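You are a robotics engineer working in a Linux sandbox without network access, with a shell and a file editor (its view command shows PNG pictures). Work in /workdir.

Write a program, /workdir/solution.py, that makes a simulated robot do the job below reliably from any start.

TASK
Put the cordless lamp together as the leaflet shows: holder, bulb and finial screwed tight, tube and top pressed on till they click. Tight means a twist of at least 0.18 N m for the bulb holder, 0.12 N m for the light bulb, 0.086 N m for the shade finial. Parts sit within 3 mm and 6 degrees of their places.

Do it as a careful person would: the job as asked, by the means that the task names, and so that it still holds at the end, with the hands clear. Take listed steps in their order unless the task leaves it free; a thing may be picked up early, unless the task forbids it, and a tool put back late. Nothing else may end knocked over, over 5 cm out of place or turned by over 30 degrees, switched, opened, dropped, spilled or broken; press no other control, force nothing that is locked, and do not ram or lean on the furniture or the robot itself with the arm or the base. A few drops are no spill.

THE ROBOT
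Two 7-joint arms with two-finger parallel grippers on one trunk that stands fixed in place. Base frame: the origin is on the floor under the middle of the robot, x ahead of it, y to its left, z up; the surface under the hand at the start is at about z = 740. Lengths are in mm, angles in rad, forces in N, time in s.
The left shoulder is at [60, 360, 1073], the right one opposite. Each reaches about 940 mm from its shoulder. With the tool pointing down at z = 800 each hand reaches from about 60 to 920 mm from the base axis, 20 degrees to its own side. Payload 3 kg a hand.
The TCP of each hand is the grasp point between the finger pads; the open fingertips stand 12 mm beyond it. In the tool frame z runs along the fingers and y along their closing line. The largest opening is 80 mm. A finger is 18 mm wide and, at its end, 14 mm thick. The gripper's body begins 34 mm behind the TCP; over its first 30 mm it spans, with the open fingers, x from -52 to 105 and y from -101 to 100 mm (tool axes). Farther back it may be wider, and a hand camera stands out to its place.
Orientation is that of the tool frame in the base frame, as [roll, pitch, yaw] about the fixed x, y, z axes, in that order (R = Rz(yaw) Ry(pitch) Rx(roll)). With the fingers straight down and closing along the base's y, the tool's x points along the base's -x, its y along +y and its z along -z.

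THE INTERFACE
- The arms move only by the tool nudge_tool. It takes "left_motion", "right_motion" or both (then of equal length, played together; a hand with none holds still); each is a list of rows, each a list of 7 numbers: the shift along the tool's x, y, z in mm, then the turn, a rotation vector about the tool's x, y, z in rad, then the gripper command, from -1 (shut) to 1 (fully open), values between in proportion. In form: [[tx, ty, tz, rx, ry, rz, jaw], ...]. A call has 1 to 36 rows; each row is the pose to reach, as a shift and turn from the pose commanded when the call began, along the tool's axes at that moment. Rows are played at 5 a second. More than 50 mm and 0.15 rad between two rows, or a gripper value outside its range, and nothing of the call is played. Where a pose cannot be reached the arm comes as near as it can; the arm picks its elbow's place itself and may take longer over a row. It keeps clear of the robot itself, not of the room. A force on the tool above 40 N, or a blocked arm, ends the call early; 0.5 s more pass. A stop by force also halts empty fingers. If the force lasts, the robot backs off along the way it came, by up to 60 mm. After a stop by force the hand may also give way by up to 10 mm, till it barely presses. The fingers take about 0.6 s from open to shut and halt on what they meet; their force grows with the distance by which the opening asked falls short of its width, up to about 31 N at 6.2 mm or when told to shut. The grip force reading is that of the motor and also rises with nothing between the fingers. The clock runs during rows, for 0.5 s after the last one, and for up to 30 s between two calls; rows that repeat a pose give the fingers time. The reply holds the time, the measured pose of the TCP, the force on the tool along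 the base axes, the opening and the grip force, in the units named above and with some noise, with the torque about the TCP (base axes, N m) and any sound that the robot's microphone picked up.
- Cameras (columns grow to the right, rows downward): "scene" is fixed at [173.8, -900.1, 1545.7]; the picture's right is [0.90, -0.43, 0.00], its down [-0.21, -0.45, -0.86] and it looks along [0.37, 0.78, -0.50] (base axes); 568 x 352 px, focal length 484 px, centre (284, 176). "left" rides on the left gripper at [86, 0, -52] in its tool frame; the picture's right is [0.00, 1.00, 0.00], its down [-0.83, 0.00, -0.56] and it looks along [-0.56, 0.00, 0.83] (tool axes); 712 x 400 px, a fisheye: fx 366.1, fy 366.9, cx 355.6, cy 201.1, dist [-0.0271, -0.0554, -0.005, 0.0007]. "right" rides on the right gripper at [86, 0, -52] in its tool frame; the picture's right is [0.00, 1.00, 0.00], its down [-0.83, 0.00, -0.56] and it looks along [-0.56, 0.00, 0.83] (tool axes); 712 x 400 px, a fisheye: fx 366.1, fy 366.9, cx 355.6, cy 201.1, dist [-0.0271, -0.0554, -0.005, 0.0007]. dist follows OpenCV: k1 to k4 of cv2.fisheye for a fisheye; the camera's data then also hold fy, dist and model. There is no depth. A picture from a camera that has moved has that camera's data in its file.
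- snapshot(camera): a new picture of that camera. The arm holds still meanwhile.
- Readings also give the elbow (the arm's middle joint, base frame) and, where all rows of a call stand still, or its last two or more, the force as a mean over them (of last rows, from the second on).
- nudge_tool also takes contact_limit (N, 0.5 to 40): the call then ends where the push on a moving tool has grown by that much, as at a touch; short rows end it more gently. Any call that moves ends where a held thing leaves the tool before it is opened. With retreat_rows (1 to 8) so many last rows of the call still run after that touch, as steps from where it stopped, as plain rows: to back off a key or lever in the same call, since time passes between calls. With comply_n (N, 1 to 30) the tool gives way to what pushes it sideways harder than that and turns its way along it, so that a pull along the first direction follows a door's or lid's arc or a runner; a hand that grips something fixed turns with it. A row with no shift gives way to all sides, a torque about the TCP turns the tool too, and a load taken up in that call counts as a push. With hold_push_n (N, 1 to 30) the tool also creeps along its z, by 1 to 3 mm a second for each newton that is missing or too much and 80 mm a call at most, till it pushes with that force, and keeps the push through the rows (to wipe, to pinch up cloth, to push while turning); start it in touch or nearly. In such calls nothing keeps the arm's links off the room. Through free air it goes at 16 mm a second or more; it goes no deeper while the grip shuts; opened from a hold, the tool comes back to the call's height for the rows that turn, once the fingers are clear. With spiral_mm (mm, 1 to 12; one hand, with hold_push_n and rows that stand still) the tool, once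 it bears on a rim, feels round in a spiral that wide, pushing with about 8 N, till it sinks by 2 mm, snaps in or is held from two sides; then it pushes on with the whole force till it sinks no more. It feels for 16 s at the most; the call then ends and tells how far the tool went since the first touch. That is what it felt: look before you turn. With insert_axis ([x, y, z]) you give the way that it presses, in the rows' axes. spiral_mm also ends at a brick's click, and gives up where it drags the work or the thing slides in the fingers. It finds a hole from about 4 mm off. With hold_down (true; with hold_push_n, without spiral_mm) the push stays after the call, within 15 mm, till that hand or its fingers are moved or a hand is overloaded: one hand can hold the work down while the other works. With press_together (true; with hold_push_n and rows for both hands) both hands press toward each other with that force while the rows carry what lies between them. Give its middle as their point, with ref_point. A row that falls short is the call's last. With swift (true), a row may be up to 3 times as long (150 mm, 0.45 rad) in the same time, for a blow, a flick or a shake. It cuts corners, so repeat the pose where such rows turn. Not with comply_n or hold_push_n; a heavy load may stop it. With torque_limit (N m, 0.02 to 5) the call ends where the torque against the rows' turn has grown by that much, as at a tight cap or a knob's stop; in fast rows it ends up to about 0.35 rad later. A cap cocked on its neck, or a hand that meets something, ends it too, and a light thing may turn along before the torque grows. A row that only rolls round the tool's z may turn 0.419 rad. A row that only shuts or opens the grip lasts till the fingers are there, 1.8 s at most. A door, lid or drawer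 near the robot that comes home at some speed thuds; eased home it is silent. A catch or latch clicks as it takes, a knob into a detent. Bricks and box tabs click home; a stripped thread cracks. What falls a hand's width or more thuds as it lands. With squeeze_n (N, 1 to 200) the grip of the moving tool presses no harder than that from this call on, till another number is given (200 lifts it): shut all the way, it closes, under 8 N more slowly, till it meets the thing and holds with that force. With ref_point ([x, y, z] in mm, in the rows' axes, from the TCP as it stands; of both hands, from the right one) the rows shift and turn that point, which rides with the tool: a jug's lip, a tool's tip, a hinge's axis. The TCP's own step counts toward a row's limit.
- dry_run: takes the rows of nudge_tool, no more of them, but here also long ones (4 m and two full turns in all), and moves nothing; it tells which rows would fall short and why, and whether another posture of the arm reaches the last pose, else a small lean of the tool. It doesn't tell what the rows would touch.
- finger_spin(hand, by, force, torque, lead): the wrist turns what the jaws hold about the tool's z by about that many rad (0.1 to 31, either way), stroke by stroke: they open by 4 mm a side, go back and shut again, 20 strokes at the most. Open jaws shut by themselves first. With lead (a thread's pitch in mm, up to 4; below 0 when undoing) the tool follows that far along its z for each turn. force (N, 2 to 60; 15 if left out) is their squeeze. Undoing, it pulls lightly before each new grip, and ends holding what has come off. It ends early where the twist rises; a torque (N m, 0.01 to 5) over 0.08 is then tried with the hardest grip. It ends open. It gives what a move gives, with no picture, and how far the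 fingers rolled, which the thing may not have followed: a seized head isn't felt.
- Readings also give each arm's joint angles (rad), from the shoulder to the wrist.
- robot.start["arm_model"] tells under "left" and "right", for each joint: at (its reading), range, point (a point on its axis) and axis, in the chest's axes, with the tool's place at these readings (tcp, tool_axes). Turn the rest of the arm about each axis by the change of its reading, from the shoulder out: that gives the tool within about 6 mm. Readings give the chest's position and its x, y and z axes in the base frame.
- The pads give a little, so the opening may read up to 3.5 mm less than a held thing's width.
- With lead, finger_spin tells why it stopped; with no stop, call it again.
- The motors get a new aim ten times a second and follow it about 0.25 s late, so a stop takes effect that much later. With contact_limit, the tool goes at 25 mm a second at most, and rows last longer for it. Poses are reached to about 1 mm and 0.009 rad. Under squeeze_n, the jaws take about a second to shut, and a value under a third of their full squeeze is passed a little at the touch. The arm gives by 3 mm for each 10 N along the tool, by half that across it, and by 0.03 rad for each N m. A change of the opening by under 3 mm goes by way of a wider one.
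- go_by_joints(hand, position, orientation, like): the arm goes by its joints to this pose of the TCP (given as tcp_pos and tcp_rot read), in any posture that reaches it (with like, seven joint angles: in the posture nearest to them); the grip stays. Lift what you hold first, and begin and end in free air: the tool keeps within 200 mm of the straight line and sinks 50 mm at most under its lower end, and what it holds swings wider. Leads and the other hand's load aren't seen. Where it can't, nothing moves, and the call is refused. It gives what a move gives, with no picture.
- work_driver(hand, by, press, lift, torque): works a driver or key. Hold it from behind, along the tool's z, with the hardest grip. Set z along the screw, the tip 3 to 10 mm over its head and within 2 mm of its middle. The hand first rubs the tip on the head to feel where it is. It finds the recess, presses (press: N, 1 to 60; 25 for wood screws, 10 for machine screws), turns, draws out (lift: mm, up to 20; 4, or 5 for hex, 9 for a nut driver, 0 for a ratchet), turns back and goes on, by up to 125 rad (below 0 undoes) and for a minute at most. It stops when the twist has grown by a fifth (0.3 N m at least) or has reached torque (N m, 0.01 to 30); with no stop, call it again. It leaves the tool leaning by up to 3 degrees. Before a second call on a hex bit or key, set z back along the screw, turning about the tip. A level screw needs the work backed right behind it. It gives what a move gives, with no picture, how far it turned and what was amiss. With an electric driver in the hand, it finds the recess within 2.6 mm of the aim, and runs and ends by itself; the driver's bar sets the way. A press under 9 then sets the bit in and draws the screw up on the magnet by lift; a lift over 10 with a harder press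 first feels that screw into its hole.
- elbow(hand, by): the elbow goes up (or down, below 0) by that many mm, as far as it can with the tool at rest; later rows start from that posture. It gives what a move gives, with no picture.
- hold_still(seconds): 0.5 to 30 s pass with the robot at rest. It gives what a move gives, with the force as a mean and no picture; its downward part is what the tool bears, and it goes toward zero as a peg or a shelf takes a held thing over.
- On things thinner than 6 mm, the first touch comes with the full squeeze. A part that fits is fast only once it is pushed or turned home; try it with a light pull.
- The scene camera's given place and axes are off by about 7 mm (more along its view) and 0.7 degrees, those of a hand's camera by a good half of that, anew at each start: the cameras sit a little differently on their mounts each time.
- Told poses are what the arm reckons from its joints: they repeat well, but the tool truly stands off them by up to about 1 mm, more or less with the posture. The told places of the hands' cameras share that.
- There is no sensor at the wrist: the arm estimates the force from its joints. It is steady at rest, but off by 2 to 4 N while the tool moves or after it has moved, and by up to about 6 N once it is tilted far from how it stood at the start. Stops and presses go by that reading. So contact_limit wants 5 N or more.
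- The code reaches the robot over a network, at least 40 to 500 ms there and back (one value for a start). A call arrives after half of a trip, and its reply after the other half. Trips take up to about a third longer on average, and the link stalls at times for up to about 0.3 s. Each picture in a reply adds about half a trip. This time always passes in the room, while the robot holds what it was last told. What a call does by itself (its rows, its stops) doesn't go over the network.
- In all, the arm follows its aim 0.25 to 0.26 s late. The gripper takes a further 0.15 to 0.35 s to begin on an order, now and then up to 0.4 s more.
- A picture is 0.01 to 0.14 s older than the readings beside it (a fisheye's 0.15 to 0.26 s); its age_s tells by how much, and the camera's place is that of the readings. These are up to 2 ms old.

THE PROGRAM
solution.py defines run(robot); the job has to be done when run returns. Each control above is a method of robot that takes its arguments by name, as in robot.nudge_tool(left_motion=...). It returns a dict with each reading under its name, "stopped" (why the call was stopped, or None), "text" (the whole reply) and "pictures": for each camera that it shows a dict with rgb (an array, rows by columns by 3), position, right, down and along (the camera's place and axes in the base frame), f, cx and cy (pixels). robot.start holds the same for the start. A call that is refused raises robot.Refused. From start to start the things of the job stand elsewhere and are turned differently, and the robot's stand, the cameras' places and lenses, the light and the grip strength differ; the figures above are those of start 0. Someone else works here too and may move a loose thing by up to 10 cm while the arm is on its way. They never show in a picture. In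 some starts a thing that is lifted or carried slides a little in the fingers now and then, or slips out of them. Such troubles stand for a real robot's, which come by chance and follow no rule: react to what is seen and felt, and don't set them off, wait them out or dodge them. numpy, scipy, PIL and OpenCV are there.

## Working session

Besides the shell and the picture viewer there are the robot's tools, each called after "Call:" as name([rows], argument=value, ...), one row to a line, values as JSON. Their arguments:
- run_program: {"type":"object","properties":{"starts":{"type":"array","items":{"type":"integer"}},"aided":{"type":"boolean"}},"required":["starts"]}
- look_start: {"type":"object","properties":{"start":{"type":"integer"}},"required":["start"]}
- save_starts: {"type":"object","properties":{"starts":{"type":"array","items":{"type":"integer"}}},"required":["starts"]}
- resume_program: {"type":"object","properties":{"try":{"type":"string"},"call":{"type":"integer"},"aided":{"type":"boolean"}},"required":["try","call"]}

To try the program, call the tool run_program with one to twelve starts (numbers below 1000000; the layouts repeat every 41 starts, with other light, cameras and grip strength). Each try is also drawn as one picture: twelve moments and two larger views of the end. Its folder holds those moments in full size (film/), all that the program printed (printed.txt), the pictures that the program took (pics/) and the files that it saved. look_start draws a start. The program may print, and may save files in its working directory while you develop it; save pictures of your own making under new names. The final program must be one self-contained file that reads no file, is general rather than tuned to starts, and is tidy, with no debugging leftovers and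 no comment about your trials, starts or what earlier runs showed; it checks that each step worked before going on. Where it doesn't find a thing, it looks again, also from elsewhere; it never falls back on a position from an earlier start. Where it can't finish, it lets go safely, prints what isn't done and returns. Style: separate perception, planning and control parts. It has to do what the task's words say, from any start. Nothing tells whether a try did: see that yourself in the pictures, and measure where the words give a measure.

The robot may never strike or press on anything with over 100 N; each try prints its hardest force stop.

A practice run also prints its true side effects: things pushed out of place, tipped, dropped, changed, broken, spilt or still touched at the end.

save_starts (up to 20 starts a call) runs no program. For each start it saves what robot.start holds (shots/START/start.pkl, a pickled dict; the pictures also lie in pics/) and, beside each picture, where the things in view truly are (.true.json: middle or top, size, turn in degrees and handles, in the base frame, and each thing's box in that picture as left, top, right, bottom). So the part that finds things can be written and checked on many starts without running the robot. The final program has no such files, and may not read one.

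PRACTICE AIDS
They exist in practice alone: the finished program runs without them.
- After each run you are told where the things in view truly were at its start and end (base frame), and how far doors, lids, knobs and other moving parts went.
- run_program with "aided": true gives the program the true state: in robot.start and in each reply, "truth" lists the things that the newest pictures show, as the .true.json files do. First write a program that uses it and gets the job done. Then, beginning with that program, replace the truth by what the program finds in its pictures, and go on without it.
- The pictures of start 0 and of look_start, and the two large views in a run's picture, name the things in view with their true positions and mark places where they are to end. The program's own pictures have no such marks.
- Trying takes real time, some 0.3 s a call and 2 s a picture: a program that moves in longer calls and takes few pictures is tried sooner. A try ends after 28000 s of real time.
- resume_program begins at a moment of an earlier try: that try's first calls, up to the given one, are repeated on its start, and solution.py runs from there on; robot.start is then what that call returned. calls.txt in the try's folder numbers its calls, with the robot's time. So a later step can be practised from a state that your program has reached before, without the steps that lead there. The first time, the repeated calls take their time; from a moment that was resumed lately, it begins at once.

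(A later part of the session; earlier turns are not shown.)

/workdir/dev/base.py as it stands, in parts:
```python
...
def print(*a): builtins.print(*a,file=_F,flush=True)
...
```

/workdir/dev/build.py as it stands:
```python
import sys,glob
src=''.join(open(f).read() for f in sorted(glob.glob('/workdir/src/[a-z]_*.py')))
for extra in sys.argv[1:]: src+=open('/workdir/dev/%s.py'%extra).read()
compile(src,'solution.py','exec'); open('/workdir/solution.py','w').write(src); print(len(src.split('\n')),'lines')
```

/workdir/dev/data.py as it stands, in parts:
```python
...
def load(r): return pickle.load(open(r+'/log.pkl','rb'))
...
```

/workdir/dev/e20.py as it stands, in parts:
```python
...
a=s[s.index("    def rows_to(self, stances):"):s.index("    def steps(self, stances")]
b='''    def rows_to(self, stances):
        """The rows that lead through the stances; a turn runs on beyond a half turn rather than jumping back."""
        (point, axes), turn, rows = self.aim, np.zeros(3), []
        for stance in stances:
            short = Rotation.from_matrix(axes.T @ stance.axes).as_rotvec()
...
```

```bash
cd /workdir; cat src/c_find.py
```

```text
# ---- finding parts on the table ------------------------------------------------------

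LIKELY = 0.33       # the least score at which something may be the part that is looked for
SURE = 0.42         # and at which a close look confirms it
CELL = 4.0
CORNER = np.array([200.0, -760.0])
GRID = np.stack(np.meshgrid(CORNER[0] + CELL * np.arange(230), CORNER[1] + CELL * np.arange(410), indexing="ij"), -1)


def grid_at(height):
    return np.dstack([GRID, np.full(GRID.shape[:2], TABLE + height)])


def colour_map(pictures, colour, height):
    """For each cell of the grid, the share of the pictures that show that colour at that height."""
    votes, views = 0.0, 0.3
    for picture in pictures:
        pixels = picture.pixels(grid_at(height))
        seen = sample(picture.usable, pixels)
        votes, views = votes + seen * picture.likeness(colour, sample(picture.colour, pixels)), views + seen
    return votes / views


def likely_places(pictures, colour, height, radius, chance=lambda xy: 1.0):
    """The places where most pictures show a patch of that colour and size at that height, weighted by chance."""
    shares = colour_map(pictures, colour, height)
    patch, surround = (ndimage.gaussian_filter(shares, size * radius / CELL) for size in (0.7, 1.4))
    response = patch - surround
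    peaks = (response == ndimage.maximum_filter(response, 5)) & (response > 0.03)
    weights = response[peaks] * [chance(xy) for xy in GRID[peaks]]
    return [GRID[peaks][i] for i in np.argsort(-weights)[:6] if weights[i] > 0]


def quality(trace):
    return trace.support() * (0.5 + 0.5 * trace.stands_out())


def best_views(part, pose, pictures, count=4):
    """The nearest pictures that have most of the part in their frame."""
    points = pose.base + surface_points(part.profile)[::7] @ frame_about(pose.axis)
    framing = [picture for picture in pictures if sample(picture.usable, picture.pixels(points)[None]).mean() > 0.6]
    return sorted(framing, key=lambda picture: np.linalg.norm(picture.eye - pose.base))[:count]


def shifted(pose):
    return lambda step: Pose(pose.base + [step[0], step[1], 0.0], pose.axis)


@dataclass
class Find:
    """A part at a pose, and how well the pictures bear that out."""
    part: Part
    pose: Pose
    score: float = 0.0
    views: int = 0

    @property
    def xy(self):
        return self.pose.at(self.part.middle)[:2]


def fitted(pictures, part, pose_of, spans, measure=quality):
    """The best fit over the nearest views; the worst of three or more is let off, as things hide each other."""
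    first = pose_of(np.zeros(len(spans)))
    result = fit(best_views(part, first, pictures), part, pose_of, spans)
    if result is None:
        return Find(part, first)
    scores = sorted(map(measure, result[1]))
    score = float(np.mean(scores[len(scores) > 2:])) * (0.85 if len(scores) == 1 else 1.0)
    return Find(part, pose_of(result[0]), score, len(scores))


def roughly_placed(part, pictures):
    """Where a part stands, as far as cameras that are not yet calibrated agree on it."""
    finds = []
    for xy in likely_places(pictures, *part.mark):
        pose = standing(xy)
        views = [fitted([picture], part, shifted(pose), [14, 14]) for picture in best_views(part, pose, pictures)]
        views = sorted(views, key=lambda find: -find.score)[:3]
        if len(views) > 1:
            middle = np.median([find.xy for find in views], axis=0)
            agreeing = [find.score * ramp(np.linalg.norm(find.xy - middle), 16.0, 8.0) for find in views]
            finds.append(Find(part, standing(middle), float(np.mean(agreeing))))
    return max(finds, key=lambda find: find.score, default=None)


def find_standing(parts, pictures):
    """Shares out the things that stand on the table among the parts, so that the whole fits best."""
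    finds = [fitted(pictures, part, shifted(standing(xy)), [11, 11])
             for part in parts for xy in likely_places(pictures, *part.mark)]
    finds = sorted((find for find in finds if find.score > LIKELY), key=lambda find: -find.score)
    places, best = [], {}
    for find in finds:
        near = [i for i, other in enumerate(places) if overlap(find, other.part, other.xy)] or [len(places)]
        if near[0] == len(places):
            places.append(find)
        best.setdefault((near[0], parts.index(find.part)), find)
    scores = np.zeros((len(places), len(parts)))
    for pair, find in best.items():
        scores[pair] = find.score
    return [best[pair] for pair in zip(*optimize.linear_sum_assignment(scores, maximize=True)) if pair in best]


def overlap(find, part, xy):
    return np.linalg.norm(find.xy - xy) < 0.6 * (find.part.radius + part.radius)


def find_anyhow(part, pictures, chance):
    """Looks for one part, standing or fallen; chance(xy) tells how likely a place is, from 0 to 1."""
    def trial(xy, heading, lean, spans):
        def pose_of(step):
            step = np.r_[step, 0.0, 0.0]
            return resting(part, xy + step[:2], heading + step[2], lean + step[3])

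        return fitted(pictures, part, pose_of, spans, lambda trace: quality(trace) + 0.3 * trace.shows_hole())

    finds = [trial(xy, 0.0, 0.0, [11, 11]) for xy in likely_places(pictures, *part.mark, chance)[:4]]
    for lean in np.radians(part.leans):
        size, height = max(part.radius, part.height / 3), part.rest_height(lean)
        places = likely_places(pictures, part.colour, height, size, chance)[:2]
        if part.colour == "white":
            places += likely_places(pictures, "bright", height, size, chance)[:2]
        if lean > 3:
            finds += [trial(xy, 0.0, lean, [11, 11]) for xy in places]
            continue
        guesses = list(itertools.product(places, np.arange(12) * np.pi / 6))
        for spans in ([9, 9, 0.3], [9, 9, 0.3], [2, 2, 0.1, 0.15]):
            best = sorted((trial(*guess, lean, spans) for guess in guesses), key=lambda find: -find.score)[:3]
            guesses = [(find.xy, find.pose.heading + about) for find in best for about in (0, np.pi)]
        finds += best
    finds = [replace(find, score=find.score * chance(find.xy) ** 0.2) for find in finds if find.views > 1]
    finds = [find for find in finds if find.score > LIKELY]
    return max(finds, key=lambda find: find.score + 0.02 * (find.pose.lean == 0), default=None)


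# ---- the lamp, and a part in the hand ------------------------------------------------

def find_lamp(count, pictures, near=None):
    """Where the lamp with so many parts stands; searched near a place, or else everywhere."""
    lamp, best, place = lamp_with(count), 0.3, None
    for xy in likely_places(pictures, *lamp.mark)[:3] if near is None else [near]:
        result = fit(best_views(lamp, standing(xy), pictures), lamp, shifted(standing(xy)), [10, 10])
        support = np.mean([trace.support() for trace in result[1]]) if result else 0.0
        if support > best:
            best, place = support, xy + result[0]
    return place


def lamp_is_at(count, picture, xy):
    """Whether a picture in which a held part hides some of the lamp still shows it at that place."""
    return fitted([picture], lamp_with(count), shifted(standing(xy)), [5, 5], Trace.support).score > 0.2


def height_on_lamp(part, lamp_xy, pictures):
    """The height of a part's underside on the lamp, or None if it is not seen there."""
    def lifted(height):
        return lambda step: standing(lamp_xy + step[:2], height + step[2])

    finds = [fitted(pictures, part, lifted(part.seat + over), [1.5, 1.5, 7], Trace.support) for over in (0, 9)]
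    best = max(finds, key=lambda find: find.score)
    return best.pose.base[2] - TABLE if best.score > 0.26 else None


def depth_in_hand(picture, part, base, axis):
    """How much farther along the fingers a held part seems to be than at base (in the tool's axes).

    As the part is midway between the fingers, its bearing is kept for the calibration of the camera.
    """
    def slid(step):
        return Pose(picture.tcp + picture.tool_axes @ (base + [0.0, *step]), picture.tool_axes @ axis)

    result = fit([picture], part, slid, [2.5, 8])
    if result is None:
        return 0.0
    trace = result[1][0]
    if trace.support() > 0.45:
        height = np.mean((trace.points - trace.pose.base) @ trace.pose.axis)
        picture.lens.centred.append(trace.picture.in_camera(trace.pose.at(height)))
    return result[0][1]


# ---- everything else in the room -----------------------------------------------------

LEAFLET_WIDTH, LEAFLET_HEIGHT, LEAFLET_DEPTH = 420.0, 265.0, 193.0       # the depth is that of its stand
LEAFLET_SLOPE = 2.0


def by_leaflet(places, aside, back):
    """Points on the table near a leaflet; a place is the middle of its lower edge and its turn."""
    x, y, turn = np.moveaxis(places, -1, 0)[..., None]
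    cos, sin = np.cos(turn), np.sin(turn)
    return np.stack([x + back * cos - aside * sin, y + back * sin + aside * cos], axis=-1)


def find_leaflet(pictures):
    """The place at which the most paper lies just inside the leaflet's edges and the least outside, or None."""
    papers = [picture.likeness("paper") for picture in pictures]

    def border(places, inset):
        aside = np.r_[np.linspace(-180, 180, 12), np.repeat([-1, 1], 6) * (LEAFLET_WIDTH / 2 - inset)]
        heights = np.r_[np.full(12, inset), np.tile(np.linspace(25, 150, 6), 2)]
        under = by_leaflet(places, aside, heights / LEAFLET_SLOPE)
        return np.dstack([under, np.broadcast_to(TABLE + heights, under.shape[:2])])

    def contrast(places, inset):
        total, views = 0.0, 0.5
        for picture, paper in zip(pictures, papers):
            inside, outside = (picture.pixels(border(places, by)) for by in (inset, -inset))
            seen = sample(picture.usable, inside) * sample(picture.usable, outside)
            total, views = total + seen * (sample(paper, inside) - sample(paper, outside)), views + seen
        return np.mean(total / views, axis=1)

    places = np.array(list(itertools.product(range(600, 1100, 24), range(-400, 600, 24), (-0.15, 0.0, 0.15))))
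    for step in (24, 12, 6, 4):
        scores = contrast(places, step)
        best = places[np.argmax(scores)]
        places = best + np.array(list(itertools.product(range(-3, 4), repeat=3))) * [step / 3, step / 3, step / 600]
    return best if scores.max() > 0.25 else None


def leaflet_posts(place):
    """Upright posts (x, y, radius, top) that fill a leaflet and its stand."""
    aside, back = np.meshgrid(np.linspace(-1, 1, 31) * (LEAFLET_WIDTH / 2 - 2), np.arange(0, LEAFLET_DEPTH, 10))
    tops = TABLE + np.minimum(LEAFLET_SLOPE * (back.ravel() + CELL), LEAFLET_HEIGHT)
    return np.column_stack([by_leaflet(place, aside.ravel(), back.ravel()), np.full(tops.size, CELL), tops])


def clutter_posts(pictures, known):
    """Upright posts (x, y, radius, top) round whatever is neither table nor a known part with its pose."""
    levels = np.array([0, 12, 25, 45, 70, 100, 150])
    clear, blocked = np.zeros((len(levels), *GRID.shape[:2]), bool), np.zeros(GRID.shape[:2], bool)
    for picture in pictures:
        telling = picture.usable.copy()
        for part, pose in known:
            for solid in part.solids:
                points = pose.base + surface_points(solid + [6, 0]) @ frame_about(pose.axis)
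                cv2.fillPoly(telling, [cv2.convexHull(picture.pixels(points).astype(np.int32))], 0)
        table = cv2.medianBlur((picture.likeness("table") > 0.4).astype(np.uint8), 5) * telling
        blocked |= sample(telling - table, picture.pixels(grid_at(0))) > 0
        clear |= [sample(table, picture.pixels(grid_at(level))) > 0 for level in levels]
    taken = ndimage.binary_opening(blocked & ~clear[0], iterations=2)
    taken[:np.argmax(clear[0].mean(axis=1) > 0.4) + 20] = False        # the floor before the table's edge
    taken &= GRID[..., 0] > 410                                        # the robot's own shadow
    place = find_leaflet(pictures)
    leaflet = np.zeros((0, 4)) if place is None else leaflet_posts(place)
    taken[taken] = spatial.KDTree(leaflet[:, :2]).query(GRID[taken])[0] > 20
    tops = np.where(clear.any(axis=0), levels[clear.argmax(axis=0)], 200) * taken
    tops = ndimage.maximum_filter(ndimage.median_filter(tops, 5), 3)
    tops[ndimage.grey_opening(tops, 25) == 200] = 600                  # walls
    border = taken & ~ndimage.binary_erosion(taken, iterations=2, border_value=1)
    sparse = [(np.indices(taken.shape) % step == 0).all(axis=0) for step in (2, 4)]
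    chosen = (border & sparse[0]) | (taken & sparse[1] & (tops < 600))
    return np.vstack([leaflet, np.column_stack([GRID[chosen], np.full(chosen.sum(), CELL), TABLE + tops[chosen]])])


# ---- calibration ---------------------------------------------------------------------

def note_sightings(part, pose, pictures, landmark, span):
    """Keeps the bearings of a standing part for the calibration of the cameras."""
    for picture in best_views(part, pose, pictures, len(pictures)):
        result = fit([picture], part, shifted(pose), [span, span])
        if result and result[1][0].share > 0.7 and quality(result[1][0]) > 0.42:
            trace = result[1][0]
            height = trace.points[:, 2].mean() - TABLE
            bearing = unit(picture.in_camera(np.r_[trace.pose.base[:2], TABLE + height]))
            picture.lens.sightings.append((landmark, trace.pose.base[:2], height, picture.told, bearing))


def calibrate(lenses):
    """Finds the cameras' errors on their mounts from things that were seen from several places."""
    starts = {landmark: xy for lens in lenses for landmark, xy, *_ in lens.sightings}
    number = {landmark: i for i, landmark in enumerate(starts)}
    spread = np.array([3.5, 3.5, 3.5, 0.005, 0.005, 0.005])
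    tables = []
    for lens in lenses:
        rows = [(number[landmark], height, *told, bearing) for landmark, _, height, told, bearing in lens.sightings]
        tables.append([np.array(column) for column in zip(*rows)])

    def misfit(values):
        mounts, places = values[:6 * len(lenses)].reshape(-1, 6), values[6 * len(lenses):].reshape(-1, 2)
        errors = [mounts.ravel()]
        for lens, mount, table in zip(lenses, mounts * spread, tables):
            centred = np.reshape(lens.centred, (-1, 3)) @ turned(mount[3:]) + mount[:3]
            errors.append((centred - lens.tcp) @ lens.tool_axes[:, 1] / 0.25)
            if table:
                index, height, position, axes, bearing = table
                seen = np.einsum("nij,nj->ni", axes, np.column_stack([places[index], TABLE + height]) - position)
                seen = (seen - mount[:3]) @ turned(mount[3:]).T
                distance = np.linalg.norm(seen, axis=1, keepdims=True)
                errors.append(((seen - distance * bearing) / np.hypot(0.5, 0.0015 * distance)).ravel())
        return np.concatenate(errors)

    first = np.concatenate([lens.mount / spread for lens in lenses] + list(starts.values()))
    values = optimize.least_squares(misfit, first, loss="soft_l1", f_scale=1.5).x
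    for lens, mount in zip(lenses, values[:6 * len(lenses)].reshape(-1, 6)):
        lens.mount = mount * spread


def calibrate_on_table(pictures, lenses):
    """A first calibration, on the parts that are not easily taken for each other."""
    for part in (FOOT, VASE, RING, BEAD, HOLDER, BULB, TUBE, FINIAL):
        find = roughly_placed(part, pictures)
        if find and find.score > LIKELY:
            note_sightings(part, find.pose, pictures, part, 12)
    calibrate(lenses)
    for lens in lenses:
        lens.sightings.clear()
```

```bash
cd /workdir; python3 dev/build.py; awk 'length>120' src/*.py; python3 dev/unused.py; python3 -m pyflakes solution.py 2>&1 | head; grep -n "print(\|open(\|pickle\|truth" solution.py; md5sum solution.py
```

```text
1882 lines
python3.13: No module named pyflakes
1877:        print("The lamp is together.")
1879:        print(f"Not done: {', '.join(part.name for part in ORDER if part not in job.done)} ({trouble}).")
c50a5313210103a1541c4b69c6bbc580  solution.py
```

Call:
run_program(starts=[1000,1001,1002,1003,1004,1005,1006,1007,1008,1009,1010,1011])

```text
start 1000: the program ran to its end; ended at 868 s after 354 calls; force stops 0; side effects: none; picture: runs/043_start1000/film.png
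truly, at the start (base frame, mm): seat disc middle [507.0, -4.0, 747.0], turned -82.0 degrees; pear vase middle [727.0, 168.0, 769.0], turned 90.0 degrees; spacer ring middle [666.0, 250.0, 745.0], turned 19.0 degrees; round bead middle [558.0, 112.0, 757.0], turned 26.0 degrees; gallery dish middle [743.0, 388.0, 747.0], turned 126.0 degrees; lamp shade middle [806.0, -291.0, 794.0], turned -100.0 degrees; bulb holder middle [839.0, 312.0, 756.0], turned 31.0 degrees; light bulb middle [456.0, -113.0, 770.0], turned 63.0 degrees; opal tube middle [642.0, -313.0, 785.0], turned -4.0 degrees; studded top middle [592.0, -409.0, 762.0], turned -132.0 degrees; shade finial middle [686.0, -150.0, 754.0], turned 110.0 degrees; lamp foot middle [678.0, 0.0, 816.0], turned -90.0 degrees; leaflet middle [881.0, 54.0, 873.0], turned -90.0 degrees
truly, at the end (base frame, mm): seat disc middle [678.0, 0.0, 768.0], turned -77.0 degrees; pear vase middle [678.0, 0.0, 804.0], turned 61.0 degrees; spacer ring middle [678.0, 0.0, 838.0], turned -1.0 degrees; round bead middle [678.0, 0.0, 861.0], turned 21.0 degrees; gallery dish middle [678.0, 0.0, 885.0], turned 109.0 degrees; lamp shade middle [678.0, 1.0, 946.0], turned -90.0 degrees; bulb holder middle [678.0, 0.0, 898.0], turned 0.0 degrees; light bulb middle [678.0, 0.0, 932.0], turned -97.0 degrees; opal tube middle [678.0, 0.0, 927.0], turned 21.0 degrees; studded top middle [678.0, 0.0, 987.0], turned -96.0 degrees; shade finial middle [678.0, 0.0, 1014.0], turned 36.0 degrees; espresso spoon middle [557.0, -587.0, 755.0], turned -90.0 degrees; espresso spoon middle [593.0, -587.0, 755.0], turned -90.0 degrees; espresso cup middle [660.0, -500.0, 768.0], turned -90.0 degrees; espresso cup middle [660.0, -606.0, 768.0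], turned -90.0 degrees
The lamp is together.

start 1001: the program ran to its end; ended at 921 s after 370 calls; force stops 0; side effects: none; picture: runs/043_start1001/film.png
truly, at the start (base frame, mm): seat disc middle [549.0, 399.0, 747.0], turned 39.0 degrees; pear vase middle [810.0, 337.0, 769.0], turned 72.0 degrees; spacer ring middle [671.0, 231.0, 745.0], turned 155.0 degrees; round bead middle [620.0, 313.0, 757.0], turned 51.0 degrees; gallery dish middle [541.0, 184.0, 747.0], turned 86.0 degrees; lamp shade middle [753.0, -211.0, 794.0], turned -156.0 degrees; bulb holder middle [807.0, 417.0, 756.0], turned -43.0 degrees; light bulb middle [534.0, -73.0, 770.0], turned -93.0 degrees; opal tube middle [779.0, 249.0, 785.0], turned -95.0 degrees; studded top middle [503.0, 70.0, 762.0], turned -57.0 degrees; shade finial middle [446.0, -120.0, 754.0], turned -91.0 degrees; lamp foot middle [728.0, 100.0, 816.0], turned -90.0 degrees; leaflet middle [965.0, 165.0, 873.0], turned -90.0 degrees
truly, at the end (base frame, mm): seat disc middle [728.0, 99.0, 768.0], turned 43.0 degrees; pear vase middle [727.0, 100.0, 804.0], turned 67.0 degrees; spacer ring middle [728.0, 100.0, 838.0], turned 160.0 degrees; round bead middle [727.0, 99.0, 861.0], turned 4.0 degrees; lamp shade middle [727.0, 99.0, 946.0], turned -134.0 degrees; opal tube middle [727.0, 100.0, 927.0], turned -138.0 degrees; studded top middle [727.0, 100.0, 987.0], turned -45.0 degrees; shade finial middle [727.0, 100.0, 1014.0], turned -74.0 degrees; espresso spoon middle [607.0, -487.0, 755.0], turned -90.0 degrees; espresso spoon middle [643.0, -487.0, 755.0], turned -90.0 degrees
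The lamp is together.

start 1002: the program ran to its end; ended at 1063 s after 376 calls; force stops 0; side effects: none; picture: runs/043_start1002/film.png
truly, at the start (base frame, mm): seat disc middle [692.0, 270.0, 747.0], turned -24.0 degrees; pear vase middle [762.0, 381.0, 769.0], turned 44.0 degrees; spacer ring middle [531.0, 334.0, 745.0], turned 154.0 degrees; round bead middle [734.0, -99.0, 757.0], turned 118.0 degrees; gallery dish middle [714.0, 188.0, 747.0], turned -174.0 degrees; lamp shade middle [730.0, -296.0, 794.0], turned -94.0 degrees; bulb holder middle [544.0, 164.0, 756.0], turned -58.0 degrees; light bulb middle [497.0, 69.0, 770.0], turned -100.0 degrees; opal tube middle [606.0, 156.0, 785.0], turned -176.0 degrees; studded top middle [525.0, -347.0, 762.0], turned -85.0 degrees; shade finial middle [512.0, -146.0, 754.0], turned -11.0 degrees; lamp foot middle [678.0, 50.0, 816.0], turned -90.0 degrees; espresso cup middle [660.0, -450.0, 768.0], turned -90.0 degrees; leaflet middle [937.0, 50.0, 873.0], turned -90.0 degrees; sugar pot lid middle [743.0, -482.0, 753.0], turned -90.0 degrees
truly, at the end (base frame, mm): seat disc middle [678.0, 50.0, 768.0], turned 32.0 degrees; pear vase middle [678.0, 50.0, 804.0], turned 15.0 degrees; spacer ring middle [678.0, 50.0, 838.0], turned 130.0 degrees; round bead middle [678.0, 51.0, 861.0], turned 115.0 degrees; gallery dish middle [678.0, 51.0, 885.0], turned -66.0 degrees; lamp shade middle [679.0, 51.0, 946.0], turned -68.0 degrees; light bulb middle [678.0, 50.0, 932.0], turned 89.0 degrees; opal tube middle [678.0, 51.0, 927.0], turned -168.0 degrees; studded top middle [678.0, 51.0, 987.0], turned -53.0 degrees; shade finial middle [678.0, 51.0, 1014.0], turned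 -27.0 degrees; espresso spoon middle [557.0, -537.0, 755.0], turned -90.0 degrees; espresso spoon middle [593.0, -537.0, 755.0], turned -90.0 degrees; espresso cup middle [660.0, -450.0, 768.0], turned -90.0 degrees; espresso cup middle [660.0, -556.0, 768.0], turned -90.0 degrees
The lamp is together.

start 1003: the program ran to its end; ended at 1086 s after 413 calls; force stops 0; side effects: none; picture: runs/043_start1003/film.png
truly, at the start (base frame, mm): seat disc middle [559.0, 69.0, 747.0], turned -83.0 degrees; pear vase middle [688.0, 193.0, 769.0], turned 92.0 degrees; spacer ring middle [644.0, 69.0, 745.0], turned 20.0 degrees; round bead middle [804.0, 269.0, 757.0], turned -47.0 degrees; gallery dish middle [535.0, 240.0, 747.0], turned -97.0 degrees; lamp shade middle [688.0, -379.0, 794.0], turned -87.0 degrees; bulb holder middle [565.0, 164.0, 756.0], turned -177.0 degrees; light bulb middle [692.0, -169.0, 770.0], turned 75.0 degrees; opal tube middle [531.0, -135.0, 785.0], turned -24.0 degrees; studded top middle [511.0, -265.0, 762.0], turned 53.0 degrees; shade finial middle [836.0, 11.0, 754.0], turned -108.0 degrees; lamp foot middle [728.0, -50.0, 816.0], turned -90.0 degrees
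truly, at the end (base frame, mm): seat disc middle [731.0, -48.0, 768.0], turned -117.0 degrees; pear vase middle [730.0, -49.0, 804.0], turned 77.0 degrees; spacer ring middle [732.0, -48.0, 838.0], turned -40.0 degrees; round bead middle [731.0, -49.0, 861.0], turned -71.0 degrees; gallery dish middle [731.0, -49.0, 885.0], turned -108.0 degrees; lamp shade middle [732.0, -49.0, 946.0], turned -59.0 degrees; bulb holder middle [731.0, -49.0, 898.0], turned 151.0 degrees; light bulb middle [731.0, -49.0, 932.0], turned -146.0 degrees; opal tube middle [731.0, -49.0, 927.0], turned -23.0 degrees; studded top middle [731.0, -49.0, 987.0], turned 80.0 degrees; shade finial middle [731.0, -49.0, 1014.0], turned -63.0 degrees; espresso spoon middle [607.0, -637.0, 755.0], turned -90.0 degrees; espresso spoon middle [643.0, -637.0, 755.0], turned -90.0 degrees
The lamp is together.

start 1004: the program ran to its end; ended at 939 s after 383 calls; force stops 0; side effects: none; picture: runs/043_start1004/film.png
truly, at the start (base frame, mm): seat disc middle [755.0, 176.0, 747.0], turned -14.0 degrees; pear vase middle [742.0, 269.0, 769.0], turned -82.0 degrees; spacer ring middle [440.0, 287.0, 745.0], turned -174.0 degrees; round bead middle [650.0, 172.0, 757.0], turned 15.0 degrees; gallery dish middle [707.0, 386.0, 747.0], turned 131.0 degrees; lamp shade middle [824.0, -294.0, 794.0], turned -21.0 degrees; bulb holder middle [422.0, 182.0, 756.0], turned 104.0 degrees; light bulb middle [790.0, 64.0, 770.0], turned -18.0 degrees; opal tube middle [749.0, -78.0, 785.0], turned -110.0 degrees; studded top middle [655.0, -292.0, 762.0], turned -59.0 degrees; shade finial middle [511.0, 77.0, 754.0], turned -127.0 degrees; lamp foot middle [678.0, 50.0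, 816.0], turned -90.0 degrees; leaflet middle [937.0, 50.0, 873.0], turned -90.0 degrees
truly, at the end (base frame, mm): seat disc middle [677.0, 50.0, 768.0], turned -12.0 degrees; pear vase middle [678.0, 51.0, 804.0], turned -97.0 degrees; spacer ring middle [679.0, 50.0, 838.0], turned 124.0 degrees; round bead middle [679.0, 50.0, 861.0], turned 36.0 degrees; lamp shade middle [678.0, 51.0, 946.0], turned 11.0 degrees; opal tube middle [678.0, 50.0, 927.0], turned -54.0 degrees; studded top middle [678.0, 50.0, 987.0], turned -33.0 degrees; shade finial middle [678.0, 50.0, 1014.0], turned -150.0 degrees; espresso spoon middle [557.0, -537.0, 755.0], turned -90.0 degrees; espresso spoon middle [593.0, -537.0, 755.0], turned -90.0 degrees; espresso cup middle [660.0, -450.0, 768.0], turned -90.0 degrees; espresso cup middle [660.0, -556.0, 768.0], turned -90.0 degrees
The lamp is together.

start 1005: the program ran to its end; ended at 1032 s after 381 calls; force stops 0; side effects: none; picture: runs/043_start1005/film.png
truly, at the start (base frame, mm): seat disc middle [535.0, 111.0, 747.0], turned -126.0 degrees; pear vase middle [479.0, 233.0, 769.0], turned -104.0 degrees; spacer ring middle [402.0, 292.0, 745.0], turned 92.0 degrees; round bead middle [586.0, 361.0, 757.0], turned -60.0 degrees; gallery dish middle [777.0, 498.0, 747.0], turned -16.0 degrees; lamp shade middle [694.0, -178.0, 794.0], turned -76.0 degrees; bulb holder middle [761.0, 203.0, 756.0], turned -174.0 degrees; light bulb middle [495.0, 33.0, 770.0], turned -19.0 degrees; opal tube middle [571.0, 266.0, 785.0], turned 104.0 degrees; studded top middle [444.0, 130.0, 762.0], turned 108.0 degrees; shade finial middle [778.0, -44.0, 754.0], turned -85.0 degrees; lamp foot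 middle [678.0, 100.0, 816.0], turned -90.0 degrees; leaflet middle [923.0, 103.0, 873.0], turned -87.0 degrees; espresso cup middle [660.0, -400.0, 768.0], turned -90.0 degrees
truly, at the end (base frame, mm): seat disc middle [678.0, 99.0, 768.0], turned -167.0 degrees; pear vase middle [677.0, 100.0, 804.0], turned -141.0 degrees; spacer ring middle [677.0, 99.0, 838.0], turned 83.0 degrees; round bead middle [678.0, 100.0, 861.0], turned 6.0 degrees; lamp shade middle [679.0, 100.0, 946.0], turned -36.0 degrees; opal tube middle [678.0, 99.0, 927.0], turned 92.0 degrees; studded top middle [678.0, 99.0, 987.0], turned 116.0 degrees; shade finial middle [678.0, 99.0, 1014.0], turned -72.0 degrees; espresso spoon middle [557.0, -487.0, 755.0], turned -90.0 degrees; espresso spoon middle [593.0, -487.0, 755.0], turned -90.0 degrees; espresso cup middle [660.0, -506.0, 768.0], turned -90.0 degrees; espresso cup middle [660.0, -400.0, 768.0], turned -90.0 degrees
The lamp is together.

start 1006: the program ran to its end; ended at 930 s after 336 calls; force stops 0; side effects: none; picture: runs/043_start1006/film.png
truly, at the start (base frame, mm): seat disc middle [681.0, 204.0, 747.0], turned 33.0 degrees; pear vase middle [800.0, 284.0, 769.0], turned 79.0 degrees; spacer ring middle [591.0, 247.0, 745.0], turned 50.0 degrees; round bead middle [699.0, 371.0, 757.0], turned -11.0 degrees; gallery dish middle [582.0, 140.0, 747.0], turned -70.0 degrees; lamp shade middle [785.0, -269.0, 794.0], turned 4.0 degrees; bulb holder middle [453.0, 287.0, 756.0], turned 2.0 degrees; light bulb middle [826.0, 170.0, 770.0], turned -31.0 degrees; opal tube middle [484.0, -97.0, 785.0], turned 64.0 degrees; studded top middle [578.0, -346.0, 762.0], turned -180.0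 degrees; shade finial middle [593.0, -142.0, 754.0], turned 152.0 degrees; lamp foot middle [728.0, 50.0, 816.0], turned -90.0 degrees; espresso cup middle [710.0, -450.0, 768.0], turned -90.0 degrees
truly, at the end (base frame, mm): seat disc middle [729.0, 50.0, 768.0], turned 11.0 degrees; pear vase middle [729.0, 50.0, 804.0], turned 105.0 degrees; spacer ring middle [728.0, 50.0, 838.0], turned 68.0 degrees; round bead middle [727.0, 50.0, 861.0], turned -37.0 degrees; lamp shade middle [729.0, 50.0, 946.0], turned 28.0 degrees; opal tube middle [728.0, 50.0, 927.0], turned 86.0 degrees; studded top middle [728.0, 50.0, 987.0], turned -150.0 degrees; shade finial middle [728.0, 50.0, 1014.0], turned 67.0 degrees; espresso spoon middle [607.0, -537.0, 755.0], turned -90.0 degrees; espresso spoon middle [643.0, -537.0, 755.0], turned -90.0 degrees
The lamp is together.

start 1007: the program ran to its end; ended at 1109 s after 386 calls; force stops 0; side effects: none; picture: runs/043_start1007/film.png
truly, at the start (base frame, mm): seat disc middle [641.0, 455.0, 747.0], turned 179.0 degrees; pear vase middle [795.0, 196.0, 769.0], turned 73.0 degrees; spacer ring middle [722.0, 273.0, 745.0], turned 158.0 degrees; round bead middle [813.0, 300.0, 757.0], turned -104.0 degrees; gallery dish middle [598.0, -21.0, 747.0], turned 55.0 degrees; lamp shade middle [854.0, -306.0, 794.0], turned -102.0 degrees; bulb holder middle [914.0, 410.0, 756.0], turned -108.0 degrees; light bulb middle [763.0, 104.0, 770.0], turned -42.0 degrees; opal tube middle [613.0, -317.0, 785.0], turned 163.0 degrees; studded top middle [594.0, -201.0, 762.0], turned -70.0 degrees; shade finial middle [699.0, -372.0, 754.0], turned -11.0 degrees; lamp foot middle [778.0, 0.0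, 816.0], turned -90.0 degrees
truly, at the end (base frame, mm): seat disc middle [742.0, -17.0, 768.0], turned 141.0 degrees; pear vase middle [742.0, -16.0, 804.0], turned 11.0 degrees; spacer ring middle [742.0, -16.0, 838.0], turned 121.0 degrees; round bead middle [742.0, -16.0, 861.0], turned -131.0 degrees; gallery dish middle [742.0, -16.0, 885.0], turned 108.0 degrees; lamp shade middle [742.0, -17.0, 946.0], turned -80.0 degrees; bulb holder middle [742.0, -16.0, 898.0], turned 92.0 degrees; light bulb middle [742.0, -16.0, 932.0], turned -169.0 degrees; opal tube middle [742.0, -16.0, 927.0], turned -176.0 degrees; studded top middle [742.0, -16.0, 987.0], turned -76.0 degrees; shade finial middle [742.0, -16.0, 1014.0], turned 0.0 degrees; espresso spoon middle [657.0, -587.0, 755.0], turned -90.0 degrees
The lamp is together.

start 1008: the program ran to its end; ended at 1107 s after 438 calls; force stops 0; side effects: none; picture: runs/043_start1008/film.png
truly, at the start (base frame, mm): seat disc middle [618.0, 125.0, 747.0], turned -91.0 degrees; pear vase middle [524.0, 246.0, 769.0], turned 40.0 degrees; spacer ring middle [777.0, 267.0, 745.0], turned -173.0 degrees; round bead middle [553.0, -96.0, 757.0], turned -177.0 degrees; gallery dish middle [538.0, 6.0, 747.0], turned -60.0 degrees; lamp shade middle [690.0, -298.0, 794.0], turned -111.0 degrees; bulb holder middle [768.0, 101.0, 756.0], turned -160.0 degrees; light bulb middle [473.0, 118.0, 770.0], turned -112.0 degrees; opal tube middle [436.0, -334.0, 785.0], turned -89.0 degrees; studded top middle [404.0, -218.0, 762.0], turned -146.0 degrees; shade finial middle [785.0, -88.0, 754.0], turned -169.0 degrees; lamp foot middle [678.0, -50.0, 816.0], turned -90.0 degrees
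truly, at the end (base frame, mm): seat disc middle [679.0, -50.0, 768.0], turned -109.0 degrees; pear vase middle [678.0, -51.0, 804.0], turned -10.0 degrees; spacer ring middle [679.0, -51.0, 838.0], turned 160.0 degrees; round bead middle [679.0, -51.0, 861.0], turned 151.0 degrees; lamp shade middle [680.0, -51.0, 946.0], turned -92.0 degrees; opal tube middle [679.0, -51.0, 927.0], turned -67.0 degrees; studded top middle [679.0, -51.0, 987.0], turned -106.0 degrees; shade finial middle [679.0, -51.0, 1014.0], turned -173.0 degrees; espresso spoon middle [557.0, -637.0, 755.0], turned -90.0 degrees; espresso spoon middle [593.0, -637.0, 755.0], turned -90.0 degrees; espresso cup middle [660.0, -550.0, 768.0], turned -90.0 degrees
The lamp is together.

start 1009: the program ran to its end; ended at 961 s after 364 calls; force stops 0; side effects: none; picture: runs/043_start1009/film.png
truly, at the start (base frame, mm): seat disc middle [547.0, 85.0, 747.0], turned 99.0 degrees; pear vase middle [467.0, 192.0, 769.0], turned -100.0 degrees; spacer ring middle [712.0, 176.0, 745.0], turned -179.0 degrees; round bead middle [693.0, 256.0, 757.0], turned -141.0 degrees; gallery dish middle [607.0, 256.0, 747.0], turned -175.0 degrees; lamp shade middle [726.0, -342.0, 794.0], turned -103.0 degrees; bulb holder middle [475.0, -28.0, 756.0], turned 85.0 degrees; light bulb middle [604.0, 166.0, 770.0], turned 70.0 degrees; opal tube middle [750.0, -172.0, 785.0], turned -155.0 degrees; studded top middle [649.0, -136.0, 762.0], turned -161.0 degrees; shade finial middle [534.0, 2.0, 754.0], turned -56.0 degrees; lamp foot middle [678.0, 0.0, 816.0], turned -90.0 degrees; espresso cup middle [660.0, -500.0, 768.0], turned -90.0 degrees; espresso spoon middle [557.0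, -587.0, 755.0], turned -90.0 degrees; espresso spoon middle [593.0, -587.0, 755.0], turned -90.0 degrees; sugar pot lid middle [743.0, -532.0, 753.0], turned -90.0 degrees
truly, at the end (base frame, mm): seat disc middle [678.0, 0.0, 768.0], turned 41.0 degrees; pear vase middle [678.0, 0.0, 804.0], turned -108.0 degrees; spacer ring middle [679.0, 0.0, 838.0], turned -177.0 degrees; round bead middle [678.0, 0.0, 861.0], turned -177.0 degrees; gallery dish middle [678.0, 0.0, 885.0], turned -135.0 degrees; lamp shade middle [678.0, 1.0, 946.0], turned -75.0 degrees; bulb holder middle [678.0, -1.0, 898.0], turned 101.0 degrees; light bulb middle [678.0, -1.0, 932.0], turned -119.0 degrees; opal tube middle [678.0, 0.0, 927.0], turned -156.0 degrees; studded top middle [678.0, 0.0, 987.0], turned -167.0 degrees; shade finial middle [678.0, 0.0, 1014.0], turned -46.0 degrees; espresso spoon middle [557.0, -587.0, 755.0], turned -90.0 degrees; espresso spoon middle [593.0, -587.0, 755.0], turned -90.0 degrees; espresso cup middle [660.0, -500.0, 768.0], turned -90.0 degrees; espresso cup middle [660.0, -606.0, 768.0], turned -90.0 degrees
The lamp is together.

start 1010: the program ran to its end; ended at 891 s after 349 calls; force stops 0; side effects: none; picture: runs/043_start1010/film.png
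truly, at the start (base frame, mm): seat disc middle [526.0, -115.0, 747.0], turned 129.0 degrees; pear vase middle [791.0, 247.0, 769.0], turned 101.0 degrees; spacer ring middle [406.0, 305.0, 745.0], turned 87.0 degrees; round bead middle [622.0, 237.0, 757.0], turned -135.0 degrees; gallery dish middle [732.0, 537.0, 747.0], turned -98.0 degrees; lamp shade middle [718.0, -236.0, 794.0], turned 87.0 degrees; bulb holder middle [763.0, 327.0, 756.0], turned 175.0 degrees; light bulb middle [532.0, 74.0, 770.0], turned 83.0 degrees; opal tube middle [792.0, 64.0, 785.0], turned -136.0 degrees; studded top middle [679.0, -12.0, 762.0], turned -12.0 degrees; shade finial middle [447.0, -180.0, 754.0], turned 27.0 degrees; lamp foot middle [678.0, 100.0, 816.0], turned -90.0 degrees
truly, at the end (base frame, mm): seat disc middle [678.0, 100.0, 768.0], turned -178.0 degrees; pear vase middle [679.0, 100.0, 804.0], turned 83.0 degrees; spacer ring middle [678.0, 100.0, 838.0], turned 73.0 degrees; round bead middle [678.0, 99.0, 861.0], turned -117.0 degrees; lamp shade middle [678.0, 100.0, 946.0], turned 112.0 degrees; opal tube middle [678.0, 100.0, 927.0], turned 177.0 degrees; studded top middle [678.0, 100.0, 987.0], turned -35.0 degrees; shade finial middle [678.0, 100.0, 1014.0], turned 40.0 degrees; espresso spoon middle [557.0, -487.0, 755.0], turned -90.0 degrees; espresso spoon middle [593.0, -487.0, 755.0], turned -90.0 degrees; espresso cup middle [660.0, -506.0, 768.0], turned -90.0 degrees; espresso cup middle [660.0, -400.0, 768.0], turned -90.0 degrees
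The lamp is together.

start 1011: the program ran to its end; ended at 5416 s after 946 calls; force stops 0; side effects: none; picture: runs/043_start1011/film.png
truly, at the start (base frame, mm): seat disc middle [705.0, 205.0, 747.0], turned 47.0 degrees; pear vase middle [872.0, 212.0, 769.0], turned 116.0 degrees; spacer ring middle [554.0, 201.0, 745.0], turned -79.0 degrees; round bead middle [765.0, 94.0, 757.0], turned 67.0 degrees; gallery dish middle [510.0, -12.0, 747.0], turned -175.0 degrees; lamp shade middle [662.0, -283.0, 794.0], turned -93.0 degrees; bulb holder middle [634.0, 102.0, 756.0], turned -167.0 degrees; light bulb middle [417.0, -204.0, 770.0], turned -95.0 degrees; opal tube middle [558.0, -440.0, 785.0], turned 171.0 degrees; studded top middle [452.0, -111.0, 762.0], turned 89.0 degrees; shade finial middle [442.0, -257.0, 754.0], turned -119.0 degrees; lamp foot middle [678.0, -50.0, 816.0], turned -90.0 degrees
truly, at the end (base frame, mm): seat disc middle [677.0, -52.0, 768.0], turned 39.0 degrees; pear vase middle [677.0, -52.0, 804.0], turned 139.0 degrees; spacer ring middle [677.0, -53.0, 838.0], turned -102.0 degrees; round bead middle [677.0, -53.0, 861.0], turned 29.0 degrees; lamp shade middle [677.0, -53.0, 946.0], turned -130.0 degrees; opal tube middle [677.0, -53.0, 927.0], turned 63.0 degrees; studded top middle [676.0, -53.0, 987.0], turned 27.0 degrees; shade finial middle [676.0, -53.0, 1014.0], turned -146.0 degrees; espresso spoon middle [557.0, -637.0, 755.0], turned -90.0 degrees; espresso spoon middle [593.0, -637.0, 755.0], turned -90.0 degrees; espresso cup middle [660.0, -550.0, 768.0], turned -90.0 degrees
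Not done: shade finial (the shade finial does not sit fast in its place).
```

```bash
cd /workdir; wc -l runs/043_start1011/calls.txt; sed -n '325,420p' runs/043_start1011/calls.txt | cut -c1-260; ls -la --time-style=full-iso -d runs/043* | awk '{print $7,$9}'
```

```text
946 runs/043_start1011/calls.txt
325 763.4 s nudge_tool
326 764.6 s nudge_tool
327 766.5 s nudge_tool
328 768.1 s nudge_tool
329 769.7 s nudge_tool
330 771.0 s nudge_tool
331 772.7 s go_by_joints
332 775.3 s nudge_tool
333 775.7 s snapshot
334 780.1 s nudge_tool
335 780.5 s snapshot
336 783.2 s nudge_tool
337 786.0 s go_by_joints
338 787.4 s nudge_tool
339 787.7 s dry_run
340 791.6 s nudge_tool
341 792.0 s snapshot
342 796.4 s nudge_tool
343 796.7 s snapshot
344 800.7 s nudge_tool
345 801.0 s snapshot
346 802.7 s nudge_tool
347 803.1 s snapshot
348 805.0 s nudge_tool
349 806.3 s nudge_tool
350 807.5 s nudge_tool
351 810.3 s nudge_tool
352 812.3 s nudge_tool
353 812.7 s snapshot
354 816.7 s nudge_tool
355 817.0 s snapshot
356 818.7 s nudge_tool
357 819.9 s nudge_tool
358 821.1 s nudge_tool
359 822.4 s nudge_tool
360 825.5 s nudge_tool
361 826.9 s nudge_tool
362 828.9 s nudge_tool
363 829.9 s nudge_tool
364 832.0 s nudge_tool
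365 833.0 s nudge_tool
366 835.2 s nudge_tool
367 836.3 s nudge_tool
368 839.7 s nudge_tool
369 841.7 s nudge_tool
370 843.4 s nudge_tool
371 845.2 s nudge_tool
372 846.6 s nudge_tool
373 849.5 s nudge_tool
374 849.9 s snapshot
375 854.3 s nudge_tool
376 854.6 s snapshot
377 857.8 s nudge_tool
378 859.6 s nudge_tool
379 863.0 s nudge_tool
380 864.9 s nudge_tool
381 867.0 s nudge_tool
382 868.0 s nudge_tool
383 870.0 s nudge_tool
384 871.1 s nudge_tool
385 873.1 s nudge_tool
386 874.1 s nudge_tool
387 877.5 s nudge_tool
388 879.6 s nudge_tool
389 881.2 s nudge_tool
390 883.0 s nudge_tool
391 884.3 s nudge_tool
392 887.3 s nudge_tool
393 887.6 s snapshot
394 892.0 s nudge_tool
395 892.4 s snapshot
396 895.6 s nudge_tool
397 897.3 s nudge_tool
398 900.8 s nudge_tool
399 902.5 s nudge_tool
400 904.6 s nudge_tool
401 905.6 s nudge_tool
402 907.6 s nudge_tool
403 908.6 s nudge_tool
404 910.7 s nudge_tool
405 911.7 s nudge_tool
406 915.1 s nudge_tool
407 916.1 s nudge_tool
408 918.2 s nudge_tool
409 920.0 s nudge_tool
410 921.5 s nudge_tool
411 923.3 s nudge_tool
412 924.5 s nudge_tool
413 927.5 s nudge_tool
414 927.8 s snapshot
415 932.3 s nudge_tool
416 932.6 s snapshot
417 935.8 s nudge_tool
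418 937.1 s nudge_tool
419 940.5 s nudge_tool
420 942.4 s nudge_tool
11:32:16.791071586 runs/043_start1000
11:33:24.227074430 runs/043_start1001
11:34:44.787077828 runs/043_start1002
11:37:15.915084203 runs/043_start1003
11:33:44.123075270 runs/043_start1004
11:36:32.923082389 runs/043_start1005
11:32:57.807073316 runs/043_start1006
11:35:48.859080531 runs/043_start1007
11:35:47.363080468 runs/043_start1008
11:33:50.287075530 runs/043_start1009
11:32:50.175072994 runs/043_start1010
13:41:47.139399326 runs/043_start1011
```

View /workdir/runs/043_start1011/film.png

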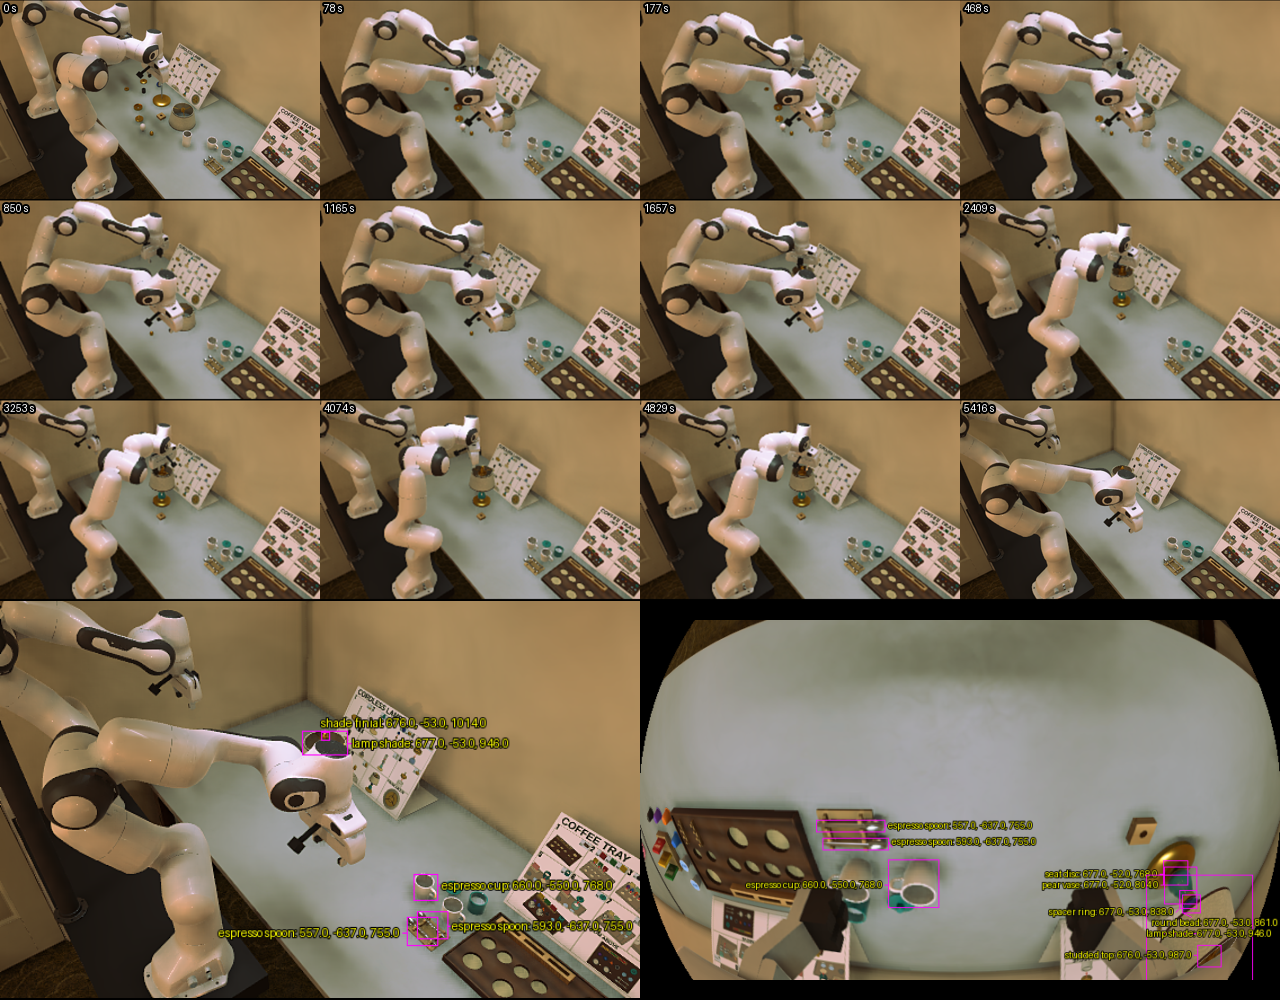

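```bash
cd /workdir; python3 - <<'E'
L=[l.split() for l in open('runs/043_start1011/calls.txt')]
s=''; last=0
for n,t,_,name,*r in L:
    t=float(t); d=t-last; last=t
    if int(n)<225: continue
    c={'nudge_tool':'n','snapshot':'P','go_by_joints':'J','dry_run':'\nD','finger_spin':'S'}[name]
    if c=='S' or d>9: c+='(%s:%.0f)'%(n,d)
    if c=='\nD': c+='#%s@%.0f '%(n,t)
    s+=c
print(s)
E
head -3 runs/043_start1011/calls.txt; ls runs/043_start1011/pics | wc -l; ls runs/043_start1011/pics | tail -150 | grep png | tr '\n' ' '; cat runs/043_start1011/printed.txt
```

```text
nPnnnnS(231:43)S(232:26)S(233:13)nnnnJnPnPnJn
D#246@610 nPnJnPnJnPnPnnnPnnnnPnPnPnJnPnJnPnJnP
D#284@677 nPnPnnnPnnnnnnnnnJnPnPnP
D#309@734 nJnPnPnnnPnPnnnnnnnnnJnPnPnJn
D#339@788 nPnPnPnPnnnnnPnPnnnnnnnnnnnnnnnnnnPnPnnnnnnnnnnnnnnnnPnPnnnnnnnnnnnnnnnnnnPnPnnnnnnnnnnnnnnnnPnJnPnnnnnnnnnnnnnnnnnnPnPnnnnnnnnnnnnnnnnnnPnPnnnnnnnnnnnnnnnnPnPnnnnnnnnnnnnnnnnPnPnnnnnnnnnnnnnnnnPnPnnnnnnnnnnnnnnnnPnPnnnnnnnnnnnnnnnnnnPnPnnnnnnnnnnnnnnnnPnJnPnnnnnnnnnnnnnnnnPnPnJn
D#620@1329 nPnJnPnPnPnnnPnPnnnnnnnnPnPnJn
D#651@1391 nPnPnPnPnnnPnPnnnnS(670:41)S(671:50)S(672:51)S(673:51)S(674:38)nnnnJnPnPnJnnnnnS(691:40)S(692:50)S(693:49)S(694:50)S(695:38)nnnnJnnPnJnPnnnnS(712:49)S(713:50)S(714:50)S(715:51)S(716:40)nnnnJnPnPnnnnS(730:49)S(731:50)S(732:50)S(733:50)S(734:38)nnnnJnPnPnnnnS(748:50)S(749:51)S(750:51)S(751:52)S(752:39)nnnnJnPnPnnnnS(766:50)S(767:51)S(768:51)S(769:51)S(770:39)nnnnJnPnPnnnnS(784:49)S(785:50)S(786:50)S(787:50)S(788:40)nnnnJnPnPnnnnnnS(804:50)S(805:51)S(806:50)S(807:50)S(808:38)nnnnJnPnPnnnnS(822:51)S(823:51)S(824:52)S(825:52)S(826:39)nnnnJnPnPnnnnS(840:50)S(841:52)S(842:52)S(843:51)S(844:40)nnnnJnPnPnnnnnnS(860:49)S(861:50)S(862:50)S(863:50)S(864:40)nnnnJnPnPnnnnS(878:50)S(879:50)S(880:50)S(881:50)S(882:39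)nnnnJnPnPnnnnnnS(898:51)S(899:51)S(900:51)S(901:51)S(902:39)nnnnJnPnPnnnnS(916:50)S(917:51)S(918:51)S(919:51)S(920:39)nnnnJnPnPnnnnS(934:49)S(935:50)S(936:52)S(937:50)S(938:39)nnnnnnJn
1 1.6 s nudge_tool
2 4.3 s go_by_joints
3 5.8 s nudge_tool
320
368_right.png 381_right.png 383_right.png 389_left.png 391_left.png 393_left.png 395_left.png 402_left.png 404_left.png 424_left.png 426_left.png 443_left.png 445_left.png 465_left.png 467_left.png 485_left.png 489_left.png 509_left.png 511_left.png 531_left.png 533_left.png 550_left.png 552_left.png 570_left.png 572_left.png 589_left.png 592_left.png 609_left.png 611_left.png 631_left.png 633_left.png 650_left.png 654_left.png 672_left.png 674_left.png 680_right.png 684_right.png 686_right.png 688_right.png 692_right.png 694_right.png 704_right.png 706_right.png 712_left.png 714_left.png 716_left.png 718_left.png 722_left.png 724_left.png 743_left.png 745_left.png 767_right.png 771_right.png 789_right.png 791_right.png 809_right.png 811_right.png 829_right.png 831_right.png 848_right.png 850_right.png 868_right.png 870_right.png 889_right.png 891_right.png 908_right.png 910_right.png 928_right.png 930_right.png 949_right.png 951_right.png 968_right.png 970_right.png 989_right.png 991_right.png Not done: shade finial (the shade finial does not sit fast in its place).
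```

```bash
cd /workdir; python3 - <<'E'
import glob,json,cv2,numpy as np
fs=[f for f in sorted(glob.glob('runs/043_start1011/pics/*.png')) if 245<=int(f.split('/')[-1][:3])<=430]
print(len(fs))
ims=[]
for f in fs:
    d=json.load(open(f[:-4]+'.json')); im=cv2.imread(f)
    im=cv2.resize(im[20:400,136:576],(264,228),interpolation=cv2.INTER_AREA)
    cv2.putText(im,f.split('/')[-1][:5]+' %d,%d,%d'%tuple(d['position']),(2,12),0,0.42,(0,255,255),1); ims.append(im)
while len(ims)%6: ims.append(ims[0]*0)
cv2.imwrite('view/a.png',np.vstack([np.hstack(ims[i:i+6]) for i in range(0,len(ims),6)]))
E
```

```text
39
```

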